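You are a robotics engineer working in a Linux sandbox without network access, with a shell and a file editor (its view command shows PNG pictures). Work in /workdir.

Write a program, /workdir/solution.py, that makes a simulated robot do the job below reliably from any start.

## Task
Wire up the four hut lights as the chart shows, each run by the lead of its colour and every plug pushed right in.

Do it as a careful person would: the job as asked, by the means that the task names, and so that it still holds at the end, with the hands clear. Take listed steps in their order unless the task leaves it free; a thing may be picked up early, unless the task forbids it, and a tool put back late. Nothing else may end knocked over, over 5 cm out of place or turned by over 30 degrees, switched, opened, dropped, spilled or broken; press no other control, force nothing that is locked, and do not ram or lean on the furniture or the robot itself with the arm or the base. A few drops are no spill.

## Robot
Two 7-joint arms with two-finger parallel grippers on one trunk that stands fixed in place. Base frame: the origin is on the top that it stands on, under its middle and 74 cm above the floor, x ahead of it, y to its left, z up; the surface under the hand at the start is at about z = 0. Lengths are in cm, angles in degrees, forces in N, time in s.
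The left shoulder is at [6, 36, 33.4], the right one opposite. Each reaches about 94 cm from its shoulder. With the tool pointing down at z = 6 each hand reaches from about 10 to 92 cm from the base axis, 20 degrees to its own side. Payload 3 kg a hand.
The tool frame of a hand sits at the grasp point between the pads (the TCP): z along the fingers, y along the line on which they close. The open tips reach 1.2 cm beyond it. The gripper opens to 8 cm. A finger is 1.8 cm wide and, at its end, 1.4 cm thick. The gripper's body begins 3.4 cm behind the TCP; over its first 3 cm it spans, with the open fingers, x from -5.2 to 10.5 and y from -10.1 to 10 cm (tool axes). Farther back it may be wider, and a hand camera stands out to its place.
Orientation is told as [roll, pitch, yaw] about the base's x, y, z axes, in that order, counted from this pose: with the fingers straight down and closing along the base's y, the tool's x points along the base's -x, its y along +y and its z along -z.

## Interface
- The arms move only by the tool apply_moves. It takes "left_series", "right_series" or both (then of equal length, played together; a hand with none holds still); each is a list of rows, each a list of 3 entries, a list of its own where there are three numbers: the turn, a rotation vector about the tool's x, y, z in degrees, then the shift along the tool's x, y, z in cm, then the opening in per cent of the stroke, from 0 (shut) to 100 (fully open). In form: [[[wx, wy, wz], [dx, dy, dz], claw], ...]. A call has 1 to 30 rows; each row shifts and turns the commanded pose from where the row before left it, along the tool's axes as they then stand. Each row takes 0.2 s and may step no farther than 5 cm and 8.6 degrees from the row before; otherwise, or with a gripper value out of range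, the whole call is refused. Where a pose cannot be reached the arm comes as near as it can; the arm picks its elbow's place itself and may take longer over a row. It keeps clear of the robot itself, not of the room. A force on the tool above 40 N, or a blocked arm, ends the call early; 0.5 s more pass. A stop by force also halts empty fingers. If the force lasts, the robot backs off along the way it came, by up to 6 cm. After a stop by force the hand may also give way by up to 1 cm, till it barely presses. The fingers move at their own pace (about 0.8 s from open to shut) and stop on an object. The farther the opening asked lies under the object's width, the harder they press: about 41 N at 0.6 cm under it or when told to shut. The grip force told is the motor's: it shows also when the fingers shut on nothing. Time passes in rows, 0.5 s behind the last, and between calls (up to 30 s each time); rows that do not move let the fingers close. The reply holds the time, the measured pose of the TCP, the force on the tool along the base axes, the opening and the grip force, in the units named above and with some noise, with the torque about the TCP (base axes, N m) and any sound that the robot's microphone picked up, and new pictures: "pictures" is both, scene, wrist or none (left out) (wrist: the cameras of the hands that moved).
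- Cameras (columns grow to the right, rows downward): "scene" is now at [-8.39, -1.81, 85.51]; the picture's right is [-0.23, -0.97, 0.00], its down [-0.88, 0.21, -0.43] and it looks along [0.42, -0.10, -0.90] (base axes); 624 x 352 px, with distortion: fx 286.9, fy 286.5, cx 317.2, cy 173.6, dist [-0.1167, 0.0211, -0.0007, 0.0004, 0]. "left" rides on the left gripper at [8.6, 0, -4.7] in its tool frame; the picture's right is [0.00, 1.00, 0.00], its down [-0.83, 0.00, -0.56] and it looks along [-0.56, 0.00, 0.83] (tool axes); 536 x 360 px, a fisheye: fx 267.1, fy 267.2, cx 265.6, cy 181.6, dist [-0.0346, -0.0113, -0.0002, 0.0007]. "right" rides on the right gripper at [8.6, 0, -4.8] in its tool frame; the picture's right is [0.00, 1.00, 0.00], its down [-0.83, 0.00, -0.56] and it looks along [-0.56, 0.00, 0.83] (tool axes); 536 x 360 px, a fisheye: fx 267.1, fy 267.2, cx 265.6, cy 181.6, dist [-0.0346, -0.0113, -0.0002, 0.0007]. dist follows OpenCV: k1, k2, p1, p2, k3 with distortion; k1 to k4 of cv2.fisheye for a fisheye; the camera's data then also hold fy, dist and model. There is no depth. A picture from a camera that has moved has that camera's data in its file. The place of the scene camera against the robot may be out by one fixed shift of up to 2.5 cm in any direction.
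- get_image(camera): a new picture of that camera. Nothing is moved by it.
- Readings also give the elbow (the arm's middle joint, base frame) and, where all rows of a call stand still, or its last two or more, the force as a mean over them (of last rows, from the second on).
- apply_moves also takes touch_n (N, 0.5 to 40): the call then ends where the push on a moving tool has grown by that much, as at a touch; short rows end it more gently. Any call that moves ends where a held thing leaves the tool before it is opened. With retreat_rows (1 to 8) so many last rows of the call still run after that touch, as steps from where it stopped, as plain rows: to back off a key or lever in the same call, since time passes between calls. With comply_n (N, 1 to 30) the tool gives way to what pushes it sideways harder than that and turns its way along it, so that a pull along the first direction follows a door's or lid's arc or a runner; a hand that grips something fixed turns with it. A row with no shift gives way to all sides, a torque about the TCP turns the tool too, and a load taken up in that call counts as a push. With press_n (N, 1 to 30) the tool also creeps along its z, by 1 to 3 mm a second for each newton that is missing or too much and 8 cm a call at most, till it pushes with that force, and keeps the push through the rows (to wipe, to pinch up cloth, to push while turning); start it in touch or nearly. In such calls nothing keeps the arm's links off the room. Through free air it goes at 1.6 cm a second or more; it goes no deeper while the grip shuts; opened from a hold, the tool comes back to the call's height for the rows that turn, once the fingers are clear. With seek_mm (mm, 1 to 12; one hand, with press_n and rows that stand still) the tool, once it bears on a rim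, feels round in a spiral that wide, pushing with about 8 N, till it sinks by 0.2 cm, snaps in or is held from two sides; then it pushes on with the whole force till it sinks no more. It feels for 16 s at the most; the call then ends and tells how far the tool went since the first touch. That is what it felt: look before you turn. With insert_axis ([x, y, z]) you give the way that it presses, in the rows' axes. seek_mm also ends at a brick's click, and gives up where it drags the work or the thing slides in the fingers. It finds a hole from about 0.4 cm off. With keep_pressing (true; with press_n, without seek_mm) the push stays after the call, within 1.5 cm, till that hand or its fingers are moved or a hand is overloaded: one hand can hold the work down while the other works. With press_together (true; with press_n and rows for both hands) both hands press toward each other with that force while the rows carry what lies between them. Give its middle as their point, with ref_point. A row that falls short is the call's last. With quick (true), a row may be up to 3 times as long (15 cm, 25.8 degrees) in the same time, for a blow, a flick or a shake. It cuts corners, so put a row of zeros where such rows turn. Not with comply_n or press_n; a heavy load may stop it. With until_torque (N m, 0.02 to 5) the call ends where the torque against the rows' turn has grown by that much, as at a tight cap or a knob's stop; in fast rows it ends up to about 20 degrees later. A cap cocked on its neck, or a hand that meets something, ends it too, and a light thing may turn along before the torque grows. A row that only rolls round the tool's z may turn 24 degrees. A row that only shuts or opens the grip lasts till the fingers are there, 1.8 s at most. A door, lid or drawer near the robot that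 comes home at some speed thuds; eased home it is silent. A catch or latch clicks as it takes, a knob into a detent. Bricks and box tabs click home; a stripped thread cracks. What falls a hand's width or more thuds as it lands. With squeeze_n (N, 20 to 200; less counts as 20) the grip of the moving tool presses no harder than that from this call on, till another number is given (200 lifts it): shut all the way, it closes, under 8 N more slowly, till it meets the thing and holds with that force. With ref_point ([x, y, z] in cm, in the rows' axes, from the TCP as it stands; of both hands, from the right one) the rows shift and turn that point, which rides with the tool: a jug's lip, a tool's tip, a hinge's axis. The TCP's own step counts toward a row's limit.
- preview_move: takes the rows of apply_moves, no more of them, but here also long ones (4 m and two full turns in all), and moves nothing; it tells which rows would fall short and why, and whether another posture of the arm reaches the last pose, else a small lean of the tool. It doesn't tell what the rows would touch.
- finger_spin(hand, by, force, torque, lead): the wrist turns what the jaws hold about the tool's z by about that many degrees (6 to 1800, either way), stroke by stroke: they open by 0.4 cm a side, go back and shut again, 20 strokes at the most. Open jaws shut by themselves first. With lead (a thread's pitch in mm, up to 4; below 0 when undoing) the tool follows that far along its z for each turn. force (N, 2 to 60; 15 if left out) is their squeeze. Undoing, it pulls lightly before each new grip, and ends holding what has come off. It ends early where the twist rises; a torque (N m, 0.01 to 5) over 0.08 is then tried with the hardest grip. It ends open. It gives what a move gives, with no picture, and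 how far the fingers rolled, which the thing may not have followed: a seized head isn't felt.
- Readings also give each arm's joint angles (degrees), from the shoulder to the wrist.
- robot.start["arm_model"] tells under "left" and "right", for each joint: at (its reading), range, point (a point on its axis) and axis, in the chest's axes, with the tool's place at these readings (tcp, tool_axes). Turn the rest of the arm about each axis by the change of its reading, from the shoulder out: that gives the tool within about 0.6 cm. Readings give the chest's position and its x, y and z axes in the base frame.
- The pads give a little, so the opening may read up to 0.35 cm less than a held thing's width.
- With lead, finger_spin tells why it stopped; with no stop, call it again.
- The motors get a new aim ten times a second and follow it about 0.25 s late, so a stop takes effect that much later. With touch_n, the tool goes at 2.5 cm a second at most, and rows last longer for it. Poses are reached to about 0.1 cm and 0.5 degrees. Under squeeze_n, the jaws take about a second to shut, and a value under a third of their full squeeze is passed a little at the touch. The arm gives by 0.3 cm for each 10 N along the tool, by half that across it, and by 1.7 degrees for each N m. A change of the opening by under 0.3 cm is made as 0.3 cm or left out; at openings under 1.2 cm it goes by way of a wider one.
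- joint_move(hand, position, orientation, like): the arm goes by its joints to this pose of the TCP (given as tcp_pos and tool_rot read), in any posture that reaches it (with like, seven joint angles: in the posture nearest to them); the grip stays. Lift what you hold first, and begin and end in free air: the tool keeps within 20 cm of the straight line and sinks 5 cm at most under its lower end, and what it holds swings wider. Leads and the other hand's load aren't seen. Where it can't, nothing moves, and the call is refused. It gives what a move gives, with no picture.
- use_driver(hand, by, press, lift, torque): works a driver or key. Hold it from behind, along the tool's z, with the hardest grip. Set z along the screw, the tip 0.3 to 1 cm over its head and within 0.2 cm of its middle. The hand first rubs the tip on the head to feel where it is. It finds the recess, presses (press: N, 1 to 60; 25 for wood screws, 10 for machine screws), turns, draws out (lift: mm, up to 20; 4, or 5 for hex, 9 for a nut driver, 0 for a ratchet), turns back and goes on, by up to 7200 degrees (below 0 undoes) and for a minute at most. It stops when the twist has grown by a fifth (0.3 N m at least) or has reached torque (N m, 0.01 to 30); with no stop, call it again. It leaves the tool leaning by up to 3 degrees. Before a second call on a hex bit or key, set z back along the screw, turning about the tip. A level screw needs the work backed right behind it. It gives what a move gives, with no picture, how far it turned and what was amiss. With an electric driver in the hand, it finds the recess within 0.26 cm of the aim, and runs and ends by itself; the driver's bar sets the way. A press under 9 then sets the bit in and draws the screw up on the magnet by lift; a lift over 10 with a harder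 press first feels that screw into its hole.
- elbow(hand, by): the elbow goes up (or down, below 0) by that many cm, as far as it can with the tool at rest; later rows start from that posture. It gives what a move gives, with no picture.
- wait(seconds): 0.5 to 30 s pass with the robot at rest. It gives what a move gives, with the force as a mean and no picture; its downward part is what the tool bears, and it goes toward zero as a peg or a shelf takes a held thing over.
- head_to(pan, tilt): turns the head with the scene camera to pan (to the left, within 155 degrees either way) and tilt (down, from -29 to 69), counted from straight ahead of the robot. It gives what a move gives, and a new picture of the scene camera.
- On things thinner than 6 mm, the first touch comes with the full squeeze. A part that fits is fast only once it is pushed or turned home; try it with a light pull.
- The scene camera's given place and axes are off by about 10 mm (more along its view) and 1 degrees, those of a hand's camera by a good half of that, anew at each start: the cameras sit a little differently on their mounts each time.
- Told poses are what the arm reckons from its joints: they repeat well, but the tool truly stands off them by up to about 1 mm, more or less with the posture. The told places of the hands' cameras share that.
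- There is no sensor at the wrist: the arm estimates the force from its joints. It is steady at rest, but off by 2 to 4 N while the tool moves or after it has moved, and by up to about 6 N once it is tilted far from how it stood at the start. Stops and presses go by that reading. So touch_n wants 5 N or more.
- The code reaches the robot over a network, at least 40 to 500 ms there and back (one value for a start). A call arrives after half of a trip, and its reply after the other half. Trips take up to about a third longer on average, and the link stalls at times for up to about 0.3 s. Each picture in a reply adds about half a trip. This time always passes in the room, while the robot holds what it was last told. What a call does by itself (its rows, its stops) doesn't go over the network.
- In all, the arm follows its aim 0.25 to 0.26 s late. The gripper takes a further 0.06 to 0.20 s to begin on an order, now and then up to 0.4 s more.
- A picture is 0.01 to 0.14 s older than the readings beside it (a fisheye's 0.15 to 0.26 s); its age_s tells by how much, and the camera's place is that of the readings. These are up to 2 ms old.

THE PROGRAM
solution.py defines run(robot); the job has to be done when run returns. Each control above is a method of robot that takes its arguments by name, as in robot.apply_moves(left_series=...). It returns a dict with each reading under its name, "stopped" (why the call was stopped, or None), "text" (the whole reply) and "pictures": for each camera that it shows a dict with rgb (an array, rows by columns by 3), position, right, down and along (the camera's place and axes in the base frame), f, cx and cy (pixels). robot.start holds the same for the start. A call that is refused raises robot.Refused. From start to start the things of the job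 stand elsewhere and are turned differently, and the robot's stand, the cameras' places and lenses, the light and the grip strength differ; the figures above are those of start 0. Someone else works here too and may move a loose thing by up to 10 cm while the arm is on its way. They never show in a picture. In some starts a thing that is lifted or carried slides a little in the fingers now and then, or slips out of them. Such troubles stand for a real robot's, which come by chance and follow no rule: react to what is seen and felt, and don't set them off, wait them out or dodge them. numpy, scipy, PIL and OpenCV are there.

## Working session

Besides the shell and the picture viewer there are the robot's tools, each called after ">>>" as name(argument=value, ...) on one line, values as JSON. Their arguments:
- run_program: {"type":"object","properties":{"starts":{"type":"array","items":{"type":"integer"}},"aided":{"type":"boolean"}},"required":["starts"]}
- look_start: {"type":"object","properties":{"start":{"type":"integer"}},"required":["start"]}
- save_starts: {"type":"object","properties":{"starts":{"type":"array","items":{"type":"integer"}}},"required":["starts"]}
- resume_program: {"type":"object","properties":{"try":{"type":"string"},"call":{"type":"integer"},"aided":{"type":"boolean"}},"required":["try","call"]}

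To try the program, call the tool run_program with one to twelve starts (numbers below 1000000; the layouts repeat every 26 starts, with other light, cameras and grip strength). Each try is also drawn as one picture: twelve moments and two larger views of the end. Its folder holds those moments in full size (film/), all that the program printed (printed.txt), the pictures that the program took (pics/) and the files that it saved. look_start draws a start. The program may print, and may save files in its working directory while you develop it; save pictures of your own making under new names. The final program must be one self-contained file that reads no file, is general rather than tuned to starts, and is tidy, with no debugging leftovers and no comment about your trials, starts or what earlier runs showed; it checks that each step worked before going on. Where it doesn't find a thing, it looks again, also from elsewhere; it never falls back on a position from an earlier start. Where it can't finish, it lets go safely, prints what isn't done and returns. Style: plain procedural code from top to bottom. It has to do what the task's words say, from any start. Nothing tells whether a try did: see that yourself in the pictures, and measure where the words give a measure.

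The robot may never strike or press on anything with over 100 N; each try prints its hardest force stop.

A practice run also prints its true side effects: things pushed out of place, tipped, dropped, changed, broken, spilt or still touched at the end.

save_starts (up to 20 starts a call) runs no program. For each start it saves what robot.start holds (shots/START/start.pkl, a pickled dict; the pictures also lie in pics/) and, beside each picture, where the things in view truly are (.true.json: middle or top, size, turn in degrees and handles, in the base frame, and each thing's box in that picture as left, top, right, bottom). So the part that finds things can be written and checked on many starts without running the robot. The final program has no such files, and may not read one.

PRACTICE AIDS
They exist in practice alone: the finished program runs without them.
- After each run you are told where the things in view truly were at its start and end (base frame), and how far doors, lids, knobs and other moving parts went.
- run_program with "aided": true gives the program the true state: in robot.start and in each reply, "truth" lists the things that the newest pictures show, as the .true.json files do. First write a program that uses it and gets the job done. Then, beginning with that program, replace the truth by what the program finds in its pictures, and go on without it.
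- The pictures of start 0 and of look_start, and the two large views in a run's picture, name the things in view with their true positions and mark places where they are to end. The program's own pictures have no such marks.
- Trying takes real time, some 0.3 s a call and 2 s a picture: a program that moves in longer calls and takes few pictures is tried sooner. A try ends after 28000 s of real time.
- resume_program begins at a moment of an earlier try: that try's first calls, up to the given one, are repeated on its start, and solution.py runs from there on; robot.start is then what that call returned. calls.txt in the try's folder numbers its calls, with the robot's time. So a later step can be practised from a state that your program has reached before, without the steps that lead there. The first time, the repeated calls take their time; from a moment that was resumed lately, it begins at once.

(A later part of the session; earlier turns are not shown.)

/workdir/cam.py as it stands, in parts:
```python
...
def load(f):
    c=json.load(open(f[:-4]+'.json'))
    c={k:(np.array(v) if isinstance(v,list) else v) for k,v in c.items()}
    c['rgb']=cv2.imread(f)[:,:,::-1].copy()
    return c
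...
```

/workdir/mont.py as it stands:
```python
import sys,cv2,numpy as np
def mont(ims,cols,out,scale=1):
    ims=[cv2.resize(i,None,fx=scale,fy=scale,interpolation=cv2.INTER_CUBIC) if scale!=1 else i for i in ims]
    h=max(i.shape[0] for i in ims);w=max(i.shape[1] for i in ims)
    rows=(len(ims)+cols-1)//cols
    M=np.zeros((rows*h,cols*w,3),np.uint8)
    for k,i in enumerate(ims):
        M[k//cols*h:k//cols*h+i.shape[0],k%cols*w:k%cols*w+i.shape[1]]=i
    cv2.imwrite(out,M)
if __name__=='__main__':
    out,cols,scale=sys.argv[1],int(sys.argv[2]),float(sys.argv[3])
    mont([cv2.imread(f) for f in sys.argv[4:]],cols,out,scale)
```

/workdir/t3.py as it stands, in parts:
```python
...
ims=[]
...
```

>>> run_program(starts=[0,6])

```text
start 0: the program ran to its end; ended at 1609 s after 928 calls; force stops 2, the hardest at 40 N; side effects: none; picture: runs/013_start0/film.png
truly, at the start (base frame, cm): black lead middle [26.6, -17.6, 0.3]; black plug middle [26.1, 8.9, 0.7], turned 180.0 degrees; black plug middle [26.4, -44.0, 0.7], turned -1.0 degrees; yellow lead middle [35.3, -24.1, 0.3]; yellow plug middle [33.1, 2.4, 0.7], turned 3.0 degrees; yellow plug middle [37.6, -50.7, 0.7], turned -173.0 degrees; blue lead middle [31.3, -12.9, 0.3]; blue plug middle [36.8, 12.6, 0.7], turned 157.0 degrees; blue plug middle [29.9, -39.5, 0.7], turned -21.0 degrees; red lead middle [28.5, 0.0, 0.3]; red plug middle [32.7, 26.2, 0.7], turned -26.0 degrees; red plug middle [24.4, -26.2, 0.7], turned 178.0 degrees; green lead middle [21.1, -14.3, 0.3]; green plug middle [19.6, 12.3, 0.7], turned -2.0 degrees; green plug middle [22.6, -40.8, 0.7], turned -171.0 degrees; wiring chart middle [60.2, -7.2, 13.3], turned -85.0 degrees
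truly, at the end (base frame, cm): black lead middle [29.7, -5.4, 2.6]; black plug middle [38.1, 2.1, 2.6], turned 86.0 degrees; black plug middle [38.1, -5.5, 2.6], turned 92.0 degrees; yellow lead middle [31.9, -7.1, 1.9]; yellow plug middle [38.1, -9.5, 2.6], turned -89.0 degrees; yellow plug middle [38.1, 11.0, 2.6], turned -90.0 degrees; blue lead middle [32.3, -24.0, 1.4]; blue plug middle [38.1, -43.5, 2.6], turned -90.0 degrees; blue plug middle [38.1, -13.5, 2.5], turned 77.0 degrees; red lead middle [29.7, -0.1, 0.8]; red plug middle [38.1, 20.0, 2.6], turned 80.0 degrees; red plug middle [38.1, -17.5, 2.6], turned -81.0 degrees; green lead middle [28.8, -19.8, 1.2]; green plug middle [38.1, -21.5, 2.5], turned 95.0 degrees; green plug middle [38.1, -33.5, 2.6], turned -90.0 degrees
0.6 18.4  1.6 38.9  1.8]] it found no way there; nothing moved
1391 refused right [  49.    7.  -35.  166. -154.   -9.  113.] [[ 9.1  5.3 10.6 18.4  1.6 38.9  1.8]] it found no way there; nothing moved
1391 refused right [  49.    7.  -35.  166. -154.   -9.  113.] [[ 9.1  5.3 10.6 18.4  1.6 38.9  1.8]] it found no way there; nothing moved
1391 SETBACK the right arm found no way
1412 TURN 31 yellow [ 32.4 -12.1] 47 right 1 tilt 30 tips 0.45 cost 1.10 cpu 0.2
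1422 hover fit [-0.02  0.03  0.15] 6 0.92
1426 stop right stopped in row 3 (right hand): the force on the tool changed by as much as was asked; the commanded pose now lies on the row's line, as far along as t
1427 shut 1.22 short 0.18 [ 31.81 -12.62   1.98] [0.1 0.1 4. ]
1439 stop right stopped in row 3 (right hand): it sank and bears again, or is held from two sides; the commanded pose is now the measured one
1439 seek 1 [-0.29  0.05  0.12] 1.22 ['ince the first touch: [0.76, 0.01, 0.09]', 'heard: snap']
1455 TURN 32 yellow [33.4  1.9] 51 right ('plug', array([33.4,  1.9]), -25, 'to', array([25.7,  7.5]), 55) tilt 10 tips 0.42 cost 1.02 cpu 0.4
1468 shut 1.22 short 0.13 [33.22  1.94  1.62] [-0.6  1.6  1.1]
1488 came out cells
1488 TURN 33 black [34.7  7.5] -14 left cells tilt 30 tips 0.15 cost 0.72 cpu 0.3
1503 hover fit [ 0.05 -0.09 -0.02] 0 0.88
1508 stop left stopped in row 3 (left hand): the force on the tool changed by as much as was asked; the commanded pose now lies on the row's line, as far along as th
1509 shut 1.22 short 0.09 [34.07  7.66  1.55] [0.1 1.4 1.6]
1519 stop left stopped in row 3 (left hand): it sank and bears again, or is held from two sides; the commanded pose is now the measured one
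1519 seek cells [-0.09  0.02  0.08] 1.22 ['ince the first touch: [0.73, 0.02, 0.07]', 'heard: snap']
1537 TURN 34 yellow [25.8  6.4] 72 left yellow hut tilt 30 tips 0.45 cost 0.53 cpu 0.2
1546 hover fit [-0.01  0.08  0.13] 0 0.97
1551 shut 1.22 short 0.13 [25.63  5.84  1.91] [0.9 0.4 0.6]
1568 stop left stopped in row 3 (left hand): it sank and bears again, or is held from two sides; the commanded pose is now the measured one
1568 seek yellow hut [-0.79  0.1   0.01] 1.22 ['nce the first touch: [0.37, 0.08, -0.06]']
1581 stop left stopped in row 3 (left hand): it sank and bears again, or is held from two sides; the commanded pose is now the measured one
1581 seek yellow hut [-0.25 -0.04  0.16] 1.22 ['nce the first touch: [0.81, -0.05, 0.19]', 'heard: snap']
seated 10 missing set() turns 35 failures 8

start 6: the program ran to its end; ended at 1164 s after 628 calls; force stops 0; side effects: none; picture: runs/013_start6/film.png
truly, at the start (base frame, cm): black lead middle [27.8, -18.6, 0.3]; black plug middle [28.2, 8.0, 0.7], turned -2.0 degrees; black plug middle [27.4, -45.2, 0.7], turned 180.0 degrees; yellow lead middle [34.6, -23.6, 0.3]; yellow plug middle [35.4, 2.2, 0.7], turned -168.0 degrees; yellow plug middle [32.2, -49.6, 0.7], turned 4.0 degrees; blue lead middle [33.6, -10.5, 0.3]; blue plug middle [32.1, 16.1, 0.7], turned -176.0 degrees; blue plug middle [35.1, -37.0, 0.7], turned 3.0 degrees; red lead middle [22.7, -6.4, 0.3]; red plug middle [22.5, 20.2, 0.7], turned -7.0 degrees; red plug middle [23.1, -33.1, 0.7], turned -9.0 degrees; green lead middle [20.4, -21.1, 0.3]; green plug middle [18.8, 5.5, 0.7], turned -2.0 degrees; green plug middle [22.1, -47.7, 0.7], turned -170.0 degrees; wiring chart middle [61.1, -11.7, 13.3], turned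 -92.0 degrees
truly, at the end (base frame, cm): black lead middle [24.8, -3.8, 0.9]; black plug middle [38.1, 2.0, 2.6], turned 88.0 degrees; black plug middle [38.1, -5.5, 2.6], turned 91.0 degrees; yellow lead middle [35.5, 2.6, 1.9]; yellow plug middle [38.1, -9.4, 2.6], turned -87.0 degrees; yellow plug middle [38.1, 11.0, 2.6], turned -89.0 degrees; blue lead middle [34.6, -14.4, 0.6]; blue plug middle [38.1, -13.5, 2.6], turned 91.0 degrees; blue plug middle [38.4, -33.9, 0.7], turned -177.0 degrees; red lead middle [27.8, 1.3, 1.1]; red plug middle [38.0, 20.0, 2.5], turned 176.0 degrees; red plug middle [38.1, -17.5, 2.6], turned 93.0 degrees; green lead middle [24.7, -29.0, 1.1]; green plug middle [38.1, -21.4, 2.6], turned 90.0 degrees; green plug middle [38.1, -33.5, 2.6], turned 172.0 degrees
), -155, 'to', array([ 25.4, -22.5]), -55) tilt 10 tips 0.42 cost 1.42 cpu 1.1
907 shut 1.21 short 0.11 [ 20.6  -41.77   1.65] [-0.6  1.2 -0.5]
928 follow off right [ 11.   1.  16. 157.  82.  53.  69.] [ -6.2   1.3  33.2 157.3  81.5  52.5  69.2]
939 TURN 19 green [ 25.3 -23. ] -21 right green hut tilt 30 tips 0.45 cost 2.06 cpu 0.2
947 refused right [ 140.   36.  -76.  164. -138.   -7. -133.] [[14.8  4.8 17.8  2.7  2.9 20.3  3.3]] it found no way there; nothing moved
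947 refused right [ 140.   36.  -76.  164. -138.   -7. -133.] [[14.8  4.8 17.8  2.7  2.9 20.3  3.3]] it found no way there; nothing moved
947 refused right [ 140.   36.  -76.  164. -138.   -7. -133.] [[14.8  4.8 17.8  2.7  2.9 20.3  3.3]] it found no way there; nothing moved
947 refused right [ 140.   36.  -76.  164. -138.   -7. -133.] [[14.8  4.8 17.8  2.7  2.9 20.3  3.3]] it found no way there; nothing moved
947 SETBACK the right arm found no way
966 TURN 20 green [ 25.3 -23. ] -11 right ('plug', array([ 25.3, -23. ]), 0, 'to', array([ 25.4, -19.5]), -55) tilt 10 tips 0.42 cost 0.30 cpu 1.2
980 shut 1.21 short 0.09 [ 25.14 -23.01   1.59] [-1.8 -0.7  2.1]
1006 TURN 21 green [ 25.3 -19.7] -18 left green hut tilt 30 tips 0.15 cost 2.00 cpu 1.2
1012 refused right [  0. -60.   0. 110.   0.  60.   0.] [[12.7 80.5  9.3 20.1 32.2 38.7 15. ]] it found no way there; nothing moved
1012 refused right [  0. -60.   0. 110.   0.  60.   0.] [[12.7 80.5  9.3 20.1 32.2 38.7 15. ]] it found no way there; nothing moved
1012 refused right [  0. -60.   0. 110.   0.  60.   0.] [[12.7 80.5  9.3 20.1 32.2 38.7 15. ]] it found no way there; nothing moved
1012 refused right [  0. -60.   0. 110.   0.  60.   0.] [[12.7 80.5  9.3 20.1 32.2 38.7 15. ]] it found no way there; nothing moved
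1012 SETBACK the right arm found no way
1029 TURN 22 green [ 25.3 -19.7] -13 right ('plug', array([ 25.3, -19.7]), 0, 'to', array([ 25.4, -16.5]), -55) tilt 10 tips 0.42 cost 0.30 cpu 1.2
1042 shut 1.21 short 0.07 [ 25.1  -19.66   1.72] [-1.5  2.2  1.5]
1067 TURN 23 green [ 25.5 -16.8] -7 right green hut tilt 30 tips 0.45 cost 2.34 cpu 0.1
1078 hover fit [-0.02 -0.02 -0.16] 0 0.93
1083 shut 1.21 short 0.01 [ 24.71 -16.76   1.78] [-1.8  0.8 -0.7]
1098 stop right stopped in row 3 (right hand): it sank and bears again, or is held from two sides; the commanded pose is now the measured one
1098 seek green hut [-0.08  0.01  0.04] 1.21 ['nce the first touch: [0.82, -0.06, 0.07]', 'heard: snap']
seated 9 missing {'blue hut'} turns 27 failures 6
```

```bash
cd /workdir && cat > lg.sh <<'EOF'
grep -v "stop .* \(the force on the tool changed\|it sank and bears\)" $1/printed.txt | sed 's/array(//g; s/it found no way there; nothing moved/NOWAY/; s/  */ /g; s/.[a-z]*e the first touch://' | uniq | cut -c1-${2:-190}
EOF
sh lg.sh runs/013_start0
```

```text
13 follow off left [ 16. -3. 19. 139. 20. 74. 23.] [ 30.8 -2.7 3.5 139.8 19.4 73.1 23.4]
29 look left no room to look
29 mount [-0.57 0.34 -0.31 -0.11 0.01 -0.23] 508 0.24
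60 look right no room to look
60 mount [ 0.08 0.07 0.61 0.23 -0.16 0.86] 519 0.17
60 row [ 39.62 -13.55 0. ] -0.16 [0.24 0.5 0.24 0.5 0.5 0.5 0.5 0.5 0.21 0.15] [0.03 0.04 0.05 0.05 0.04 0.03 0.06 0.05 0.07 0.18]
76 TURN 0 yellow [33.1 2.3] 97 right 1 tilt 12 tips 0.45 cost 1.05 cpu 1.1
84 hover fit [-0.06 0.04 0.13] 0 0.95
89 shut 1.18 short 0.08 [33.21 1.66 1.73] [-0.4 1.7 2.7]
101 seek 1 [-0.18 0.03 0.15] 1.18 [ [0.8, 0.02, 0.07]', 'heard: snap']
115 TURN 1 yellow [ 38.1 -54. ] -86 right ('cord', [ 32.9, -32.1]), -157, 'to', [ 28., -17.]), -74) tilt -15 tips 0.0 cost 2.28 cpu 1.4
132 stop right stopped in row 3 (right hand): the force on the tool passed its limit at 40 N (the readings are from after the stop); the commanded pose is now the me
133 shut 0.16 short 0.36 [ 32.65 -31.71 1.41] [1.8 2.3 1.1]
137 refused right [ 66. 19. 6. 138. -20. 36. -23.] [[ 9.5 5.2 11.6 2.6 23. 7. 13.7]] NOWAY
156 TURN 2 yellow [ 33.2 -14.1] -53 right ('plug', [ 33.2, -14.1]), 25, 'to', [ 23.6, -13.5]), -55) tilt 30 tips 0.42 cost 0.52 cpu 0.4
172 shut 1.22 short 0.08 [ 32.71 -13.78 1.73] [0.5 0.9 1.1]
188 follow off right [ 35. -2. -2. 144. 19. 69. 21.] [ 11.4 -1.8 21.6 143.8 19.8 68.9 20.4]
200 TURN 3 yellow [ 23.6 -13.9] -53 left yellow hut tilt 30 tips 0.45 cost 0.98 cpu 0.1
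216 hover fit [-0. -0.05 0.17] 0 0.93
221 shut 1.23 short 0.11 [ 23.23 -13.41 1.8 ] [0.8 2.1 0. ]
236 seek yellow hut [-0.6 0.12 0.09] 1.22 [ [0.39, 0.06, -0.06]']
243 seek yellow hut [-0.22 0.02 0.1 ] 1.22 [ [0.69, -0.03, 0.09]', 'heard: snap']
262 TURN 4 blue [ 30.1 -39.6] -90 left ('plug', [ 30.1, -39.6]), 25, 'to', [ 23.6, -13.5]), -90) tilt 10 tips 0.42 cost 0.42 cpu 3.3
276 shut 1.22 short 0.04 [ 29.97 -39.42 1.58] [ 0.5 0.7 -0.9]
300 TURN 5 blue [ 23.3 -13.6] -53 left 2 tilt 12 tips 0.45 cost 0.81 cpu 0.2
306 hover fit [-0. -0. 0.] 0 0.92
312 shut 1.22 short 0.10 [ 22.92 -13.06 1.73] [0.4 0.3 1.6]
326 seek 2 [ 0. -0.03 0.05] 1.22 [ [0.77, -0.07, 0.05]', 'heard: snap']
340 TURN 6 blue [38.6 17.4] 105 left ('cord', [34.7, 1.7]), 82, 'to', [25. , -3.7]), 48) tilt 0 tips 0.0 cost 2.15 cpu 0.4
355 shut 0.21 short 0.31 [34.61 1.71 1.27] [-0.4 1.5 -0.8]
378 TURN 7 blue [28.6 -9.3] 150 left ('plug', [28.6, -9.3]), 0, 'to', [ 23.6, -10.5]), 125) tilt 10 tips 0.42 cost 0.11 cpu 0.3
387 SETBACK it no longer lies there
402 TURN 8 blue [28.9 -7.1] -51 right blue hut tilt 30 tips 0.45 cost 1.76 cpu 0.7
418 hover fit [ 0.34 -0.43 0.17] 6 0.78
423 shut 1.22 short 0.13 [28.68 -7. 1.9 ] [-0.9 3.4 3. ]
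449 seek blue hut [-0.86 -0.06 0.54] 1.23 [ [0.48, -0.07, 0.59]']
457 seek blue hut [-0.68 0.05 0.36] 1.23 [ [0.54, 0.09, 0.31]']
458 SETBACK it did not go in
480 follow off right [ 35. -2. -2. 144. 19. 69. 21.] [ 17.1 -1.6 15.7 143.8 19.7 68.8 20.5]
491 TURN 9 blue [28.6 -7.4] -48 right blue hut tilt 30 tips 0.45 cost 2.45 cpu 0.4
500 hover fit [ 0.03 -0.02 0.03] 0 0.72
504 shut 1.22 short 0.07 [28.13 -6.91 1.8 ] [-0.7 1. 3.9]
528 seek blue hut [-0.85 -0.06 0.29] 1.22 [ [0.17, -0.06, 0.23]']
538 seek blue hut [-0.81 0.16 0.14] 1.2 [' [0.08, 0.1, 0.1]']
540 SETBACK it did not go in
569 TURN 10 blue [28.2 -7.5] -47 right ('plug', [28.2, -7.5]), 0, 'to', [23.6, -4.5]), -55) tilt 10 tips 0.42 cost 1.00 cpu 0.4
581 shut 1.22 short 0.17 [28.08 -7.41 1.84] [-0.5 3.3 1.9]
604 TURN 11 blue [23.5 -4.2] -60 left blue hut tilt 30 tips 0.15 cost 1.88 cpu 0.3
623 hover fit [ 0.06 -0.09 0.21] 0 0.97
628 shut 1.25 short 0.09 [23.21 -3.74 1.52] [-0.2 1.8 1.3]
643 seek blue hut [-0.1 0.09 0.25] 1.25 [ [0.96, 0.18, 0.27]', 'heard: snap']
657 TURN 12 red [ 24.6 -26.3] -99 left 3 tilt 12 tips 0.45 cost 0.58 cpu 2.8
665 hover fit [-0.04 -0.09 0.11] 0 0.93
670 shut 1.18 short 0.11 [ 24.72 -25.62 1.74] [2.5 1.2 2.4]
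681 seek 3 [-0.1 0.02 0.14] 1.22 [ [0.89, 0.01, 0.12]', 'heard: snap']
694 TURN 13 red [33. 26.5] 81 left ('plug', [33. , 26.5]), -155, 'to', [25.7, 16.5]), 90) tilt 10 tips 0.42 cost 0.42 cpu 0.5
697 no route left [62.7 45.6 0.7 75.3 37.2 66.3 69.3] 1 [[ 11. 14. -16. 157. -119. -15. 41.]] [ 0. -59.9 0. 109.9 -0.1 60.2 0.2]
697 SETBACK the left arm found no way
711 TURN 14 red [33. 26.5] 78 left ('plug', [33. , 26.5]), -155, 'to', [25.7, 16.5]), 90) tilt 10 tips 0.42 cost 1.42 cpu 0.5
727 shut 1.22 short 0.09 [32.91 26.72 1.74] [ 0.2 1.9 -0.3]
752 TURN 15 red [25. 18.7] 142 left ('plug', [25. , 18.7]), 0, 'to', [25.7, 19.5]), 125) tilt 10 tips 0.42 cost 0.30 cpu 0.5
768 shut 1.22 short 0.06 [25.14 18.65 1.64] [1.3 0.9 0.3]
793 TURN 16 red [25.8 19.7] 137 left ('plug', [25.8, 19.7]), 0, 'to', [25.7, 19.5]), 125) tilt 10 tips 0.42 cost 0.30 cpu 0.4
809 shut 1.22 short 0.12 [25.89 19.47 1.66] [-0.1 0.6 -0.4]
834 TURN 17 red [25.8 19.8] 130 left ('plug', [25.8, 19.8]), 0, 'to', [25.7, 19.5]), 125) tilt 10 tips 0.42 cost 0.30 cpu 0.4
848 shut 1.22 short 0.09 [25.92 19.7 1.73] [-0.1 1.3 0.6]
872 TURN 18 red [25.7 19.8] 131 left ('plug', [25.7, 19.8]), 0, 'to', [25.7, 19.5]), 125) tilt 10 tips 0.42 cost 0.30 cpu 0.4
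886 shut 1.22 short 0.06 [25.83 19.69 1.72] [ 0.5 -0.3 -0.8]
909 TURN 19 red [25.8 19.9] 131 left ('plug', [25.8, 19.9]), 0, 'to', [25.7, 19.5]), 125) tilt 10 tips 0.42 cost 0.30 cpu 0.3
923 shut 1.22 short 0.11 [25.87 19.63 1.71] [0.3 2. 0.1]
947 TURN 20 red [25.7 19.9] 130 left red hut tilt 30 tips 0.15 cost 1.04 cpu 0.2
958 hover fit [ 0.03 -0.03 0.14] 0 0.9
963 shut 1.25 short 0.07 [26.17 19.23 1.58] [-2.4 1. 3.1]
977 seek red hut [-0.4 -0.03 0.2 ] 1.23 [ [0.94, -0.02, 0.11]', 'heard: snap']
996 TURN 21 black [26.5 9.9] 102 left cells tilt 30 tips 0.15 cost 0.69 cpu 4.4
1010 hover fit [-0.01 0.05 0.21] -6 0.98
1014 stop left stopped in row 3 (left hand): the force on the tool passed its limit at 40 N (the readings are from after the stop); the commanded pose is now the mea
1015 shut 1.22 short 0.08 [26.7 9.17 1.55] [-0.8 0.8 0.1]
1031 seek cells [-0.89 0.14 -0.03] 1.23 [ [0.24, 0.15, -0.02]']
1037 seek cells [-0.37 0.04 0.14] 1.23 [ [0.72, 0.03, 0.16]', 'heard: snap']
1056 TURN 22 black [ 26.2 -43.5] -91 left ('plug', [ 26.2, -43.5]), 25, 'to', [ 25.6, -22.5]), -90) tilt 10 tips 0.42 cost 0.42 cpu 0.6
1068 shut 1.22 short 0.04 [ 26.15 -43.37 1.68] [0.2 1.6 0.7]
1092 TURN 23 black [ 26.3 -24.1] -50 left IN tilt 12 tips 0.15 cost 0.32 cpu 0.2
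1097 hover fit [0.07 0.05 0.21] 0 0.95
1102 shut 1.25 short 0.12 [ 25.97 -23.47 1.45] [-0.6 1.6 0.2]
1115 seek IN [-0.4 0.05 0.3 ] 1.25 [ [0.56, 0.13, 0.41]']
1121 seek IN [-0.05 0.04 0.23] 1.25 [ [0.9, 0.09, 0.23]', 'heard: snap']
1135 TURN 24 green [19.6 11.5] 89 left 4 tilt 30 tips 0.15 cost 0.77 cpu 2.4
1146 hover fit [ 0.06 -0. 0.21] -7 0.87
1151 shut 1.22 short 0.10 [19.68 10.66 1.54] [-0.1 -0.6 1. ]
1162 seek 4 [-0.17 0.01 0.1 ] 1.22 [ [0.95, 0.01, 0.06]', 'heard: snap']
1164 refused left [ 63. 25. -7. 116. -7. 54. -33.] [[ 2.3 11.3 1.8 13.6 31.6 21.2 22.8]] NOWAY
1181 TURN 25 green [ 23.1 -43.4] -37 right ('plug', [ 23.1, -43.4]), -155, 'to', [ 25.6, -22.5]), -55) tilt 10 tips 0.42 cost 0.42 cpu 0.5
1190 no route right [ 0.1 -59.9 0. 109.9 -0.1 60.2 0.2] 1 [[-46. 17. 32. 155. 154. -22. 23.]] [-25.2 -50. 0.1 140. 0.2 90. -20.2]
1190 SETBACK the right arm found no way
1209 TURN 26 green [ 23. -43.1] -40 right ('plug', [ 23. , -43.1]), -155, 'to', [ 25.6, -22.5]), -55) tilt 10 tips 0.42 cost 1.42 cpu 0.6
1229 shut 1.22 short 0.03 [ 23.14 -43.19 1.65] [-0.4 1.1 1.6]
1254 TURN 27 green [ 25.5 -22.9] -24 right green hut tilt 30 tips 0.15 cost 1.76 cpu 0.2
1265 hover fit [0. 0. 0.] 0 0.8
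1270 shut 1.18 short 0.32 [ 24.68 -22.67 1.82] [-0.6 0.6 1.2]
1280 seek green hut [-0.02 0.07 0.01] 1.18 [ [0.76, 0.04, 0.05]', 'heard: snap']
1304 came out yellow hut
1304 TURN 28 yellow [ 32.4 -12.3] 61 right ('plug', [ 32.4, -12.3]), -25, 'to', [25.7, 4.5]), 55) tilt 30 tips 0.42 cost 0.52 cpu 0.4
1321 stop right stopped in row 1 (right hand): the held thing left the tool; the commanded pose is now the measured one
1321 shut 0.0 short 0.14 [ 31.65 -12.8 2.53] [-2.3 -0.1 0.6]
1321 SETBACK the fingers did not get it
1340 came out 1
1340 TURN 29 yellow [36.3 1.5] 43 right ('plug', [36.3, 1.5]), -50, 'to', [25.7, 7.5]), 55) tilt 10 tips 0.42 cost 1.13 cpu 1.9
1356 shut 1.22 short 0.08 [36.14 1.63 1.7 ] [-0.7 4.8 0.4]
1358 SETBACK it did not come up
1372 TURN 30 yellow [ 32.9 -12.5] 54 right ('cord', [ 27.2, -19.8]), 3, 'to', [ 26.9, -20.8]), 55) tilt 0 tips 0.0 cost 1.26 cpu 0.8
1388 shut 0.16 short 0.28 [ 27.22 -19.78 1.22] [-1.1 1.9 1. ]
1391 refused right [ 49. 7. -35. 166. -154. -9. 113.] [[ 9.1 5.3 10.6 18.4 1.6 38.9 1.8]] NOWAY
1391 SETBACK the right arm found no way
1412 TURN 31 yellow [ 32.4 -12.1] 47 right 1 tilt 30 tips 0.45 cost 1.10 cpu 0.2
1422 hover fit [-0.02 0.03 0.15] 6 0.92
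1427 shut 1.22 short 0.18 [ 31.81 -12.62 1.98] [0.1 0.1 4. ]
1439 seek 1 [-0.29 0.05 0.12] 1.22 [ [0.76, 0.01, 0.09]', 'heard: snap']
1455 TURN 32 yellow [33.4 1.9] 51 right ('plug', [33.4, 1.9]), -25, 'to', [25.7, 7.5]), 55) tilt 10 tips 0.42 cost 1.02 cpu 0.4
1468 shut 1.22 short 0.13 [33.22 1.94 1.62] [-0.6 1.6 1.1]
1488 came out cells
1488 TURN 33 black [34.7 7.5] -14 left cells tilt 30 tips 0.15 cost 0.72 cpu 0.3
1503 hover fit [ 0.05 -0.09 -0.02] 0 0.88
1509 shut 1.22 short 0.09 [34.07 7.66 1.55] [0.1 1.4 1.6]
1519 seek cells [-0.09 0.02 0.08] 1.22 [ [0.73, 0.02, 0.07]', 'heard: snap']
1537 TURN 34 yellow [25.8 6.4] 72 left yellow hut tilt 30 tips 0.45 cost 0.53 cpu 0.2
1546 hover fit [-0.01 0.08 0.13] 0 0.97
1551 shut 1.22 short 0.13 [25.63 5.84 1.91] [0.9 0.4 0.6]
1568 seek yellow hut [-0.79 0.1 0.01] 1.22 [ [0.37, 0.08, -0.06]']
1581 seek yellow hut [-0.25 -0.04 0.16] 1.22 [ [0.81, -0.05, 0.19]', 'heard: snap']
seated 10 missing set() turns 35 failures 8
```

View /workdir/runs/013_start0/film.png

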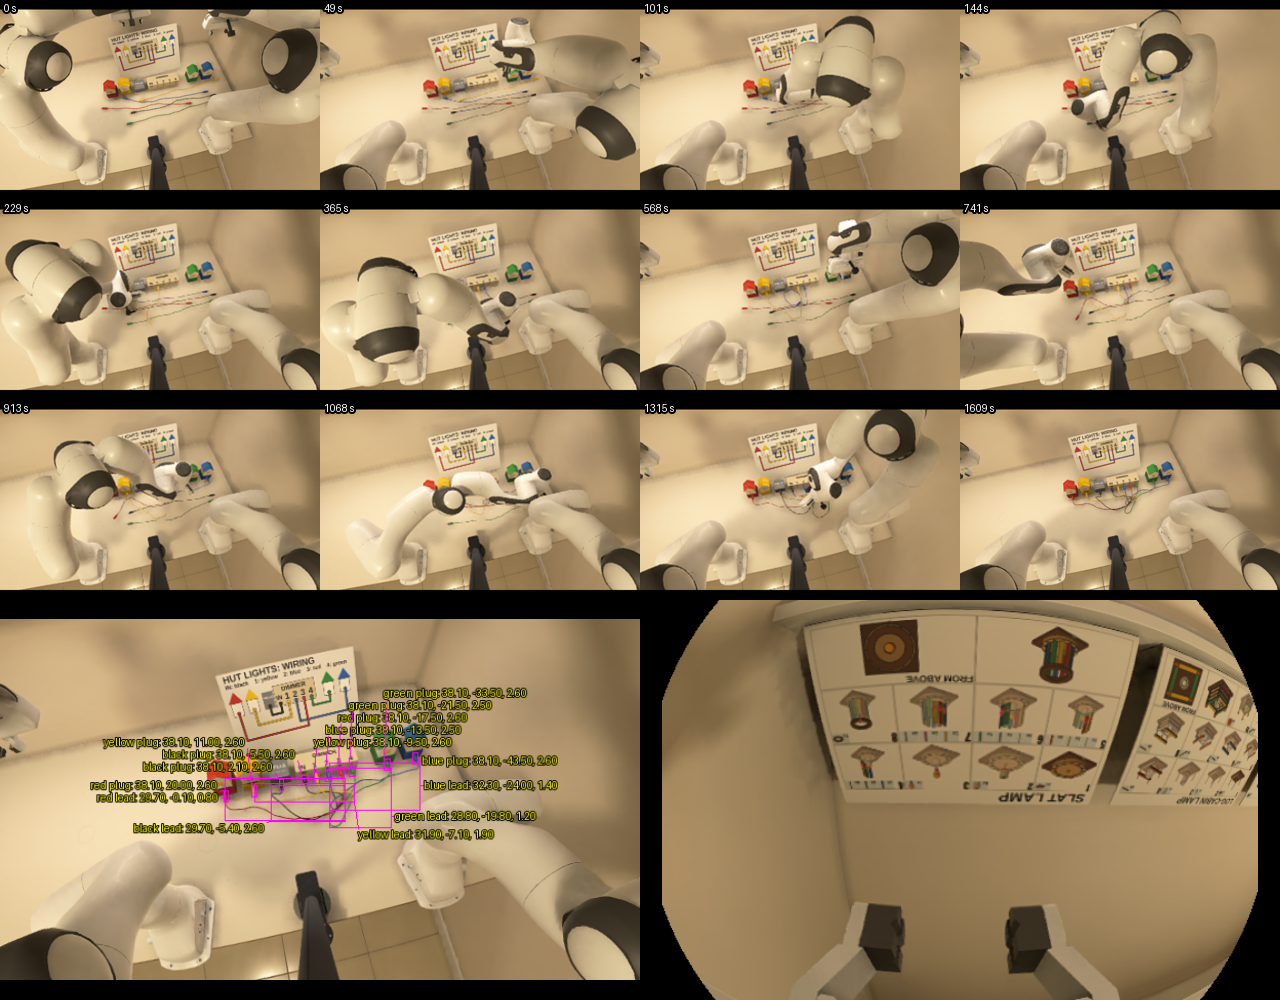

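```bash
cd /workdir && cat > tm.sh <<'EOF'
d=$1; a=$2; b=$3; f=""; for i in $(seq $a $b); do p=$d/turn$(printf %02d $i).png; [ -f $p ] && f="$f $p"; done; python mont.py v/a.png ${4:-3} ${5:-0.8} $f
EOF
sh tm.sh runs/013_start0 0 17
```

```text
(no output)
```

View /workdir/v/a.png

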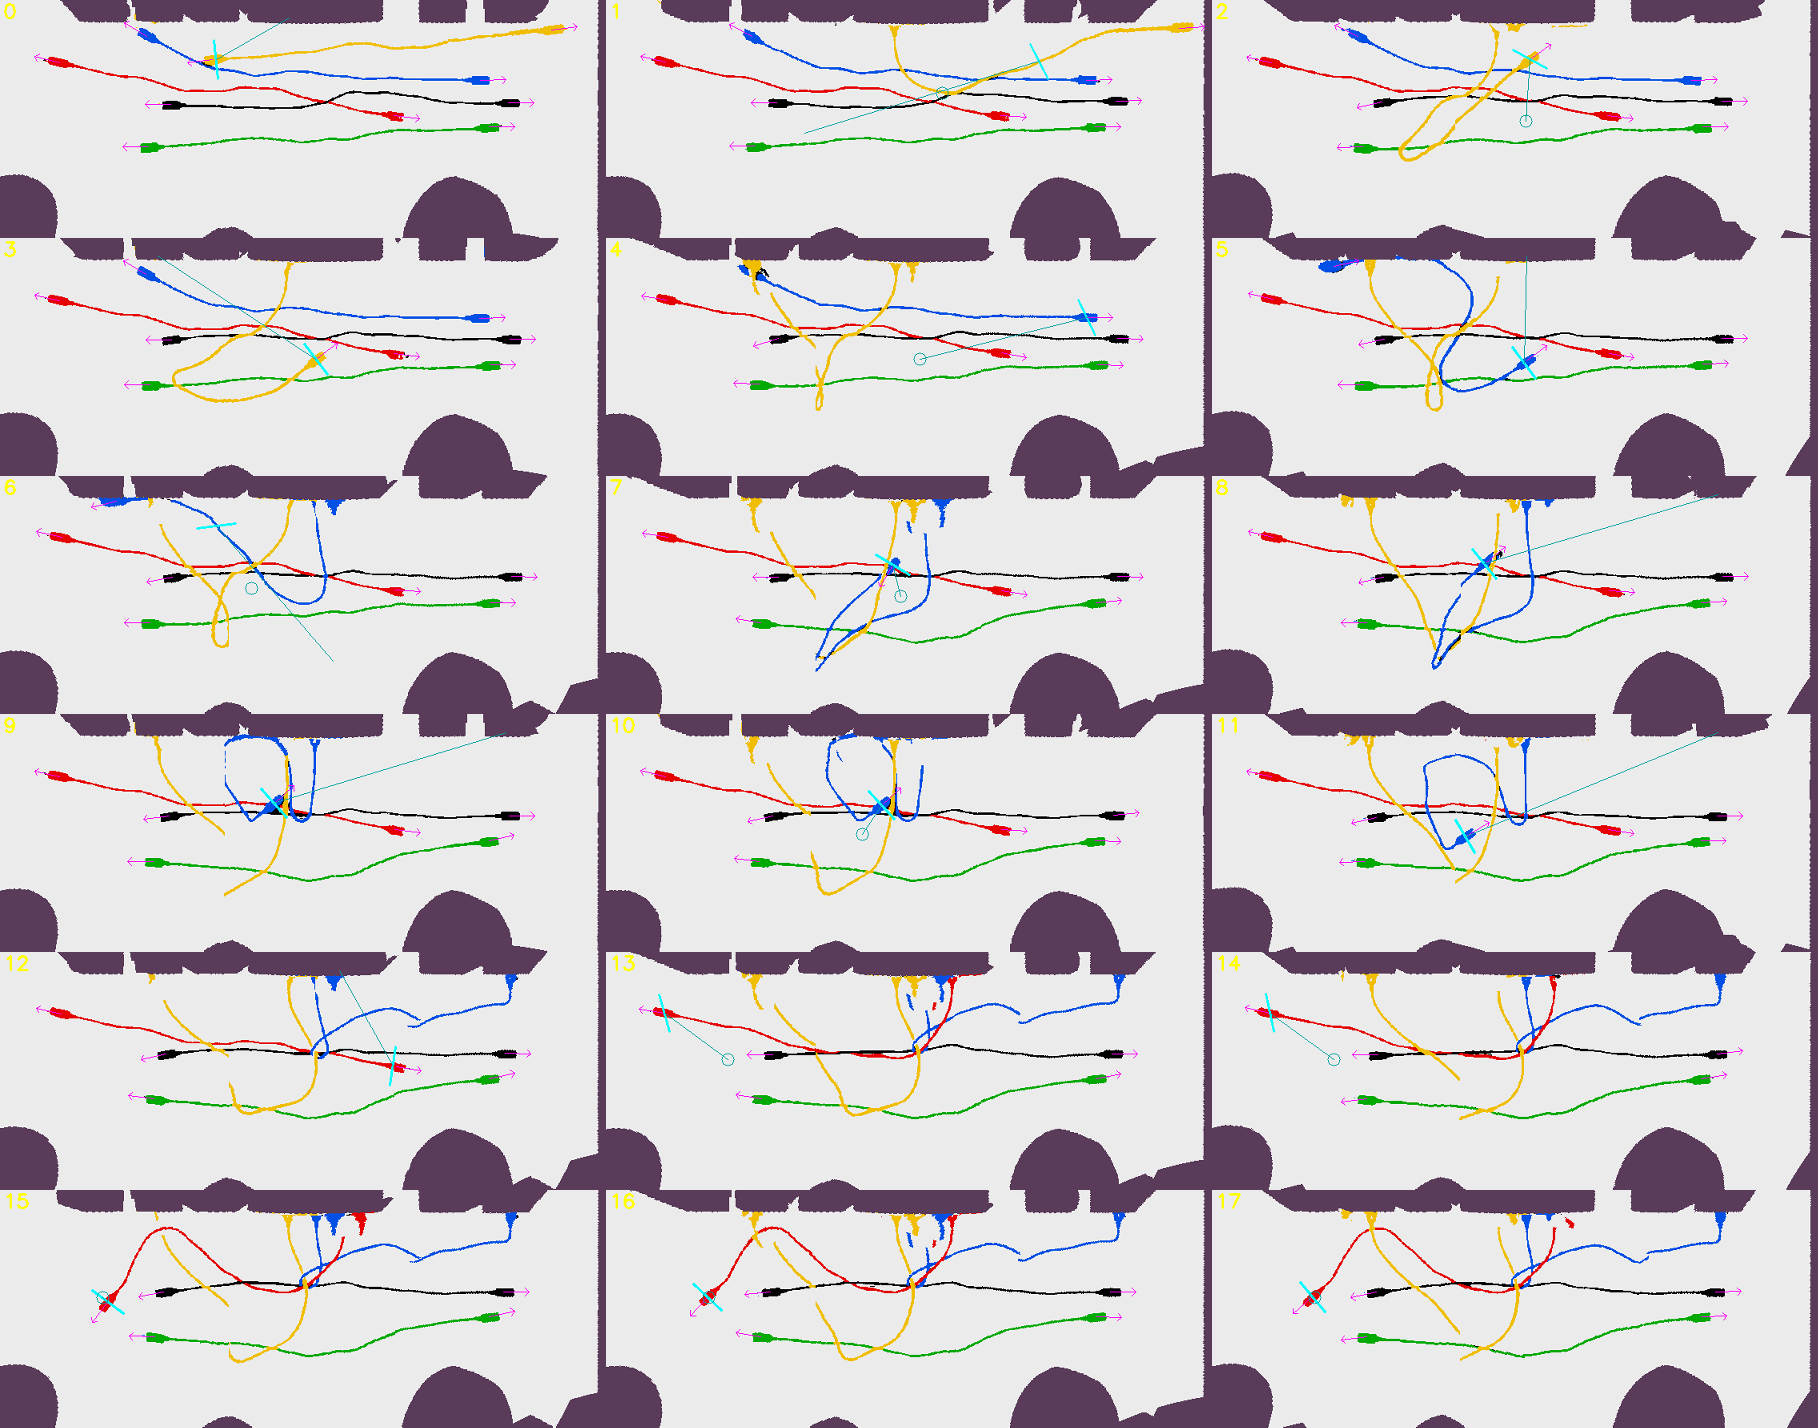

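```bash
cd /workdir && sh tm.sh runs/013_start0 20 35 && cat > raw.py <<'EOF'
import sys,pickle,cv2,numpy as np,glob
from mont import mont
d=sys.argv[1];ims=[]
for a in sys.argv[2:]:
    if a[0]=='h':
        v,p=pickle.load(open(sorted(glob.glob(d+'/d*hover.pkl'))[int(a[1:])],'rb'));V=[v]
    else:
        t,_,k=a.partition(':');V=pickle.load(open(d+'/turn%02d.pkl'%int(t),'rb'))['views']
        V=sorted(V,key=lambda v:-v['place'][1])
        if k: V=[V[int(k)]]
    for v in V:
        i=v['rgb'][::-1,::-1,::-1].copy();cv2.putText(i,a,(4,18),0,.6,(255,0,255),2);ims.append(i)
mont(ims,3,'v/b.png',1.1)
EOF
python raw.py runs/013_start0 4:0 4:1 12:1 27:1 28:0 28:1 35:0 35:1 35:2
```

```text
(no output)
```

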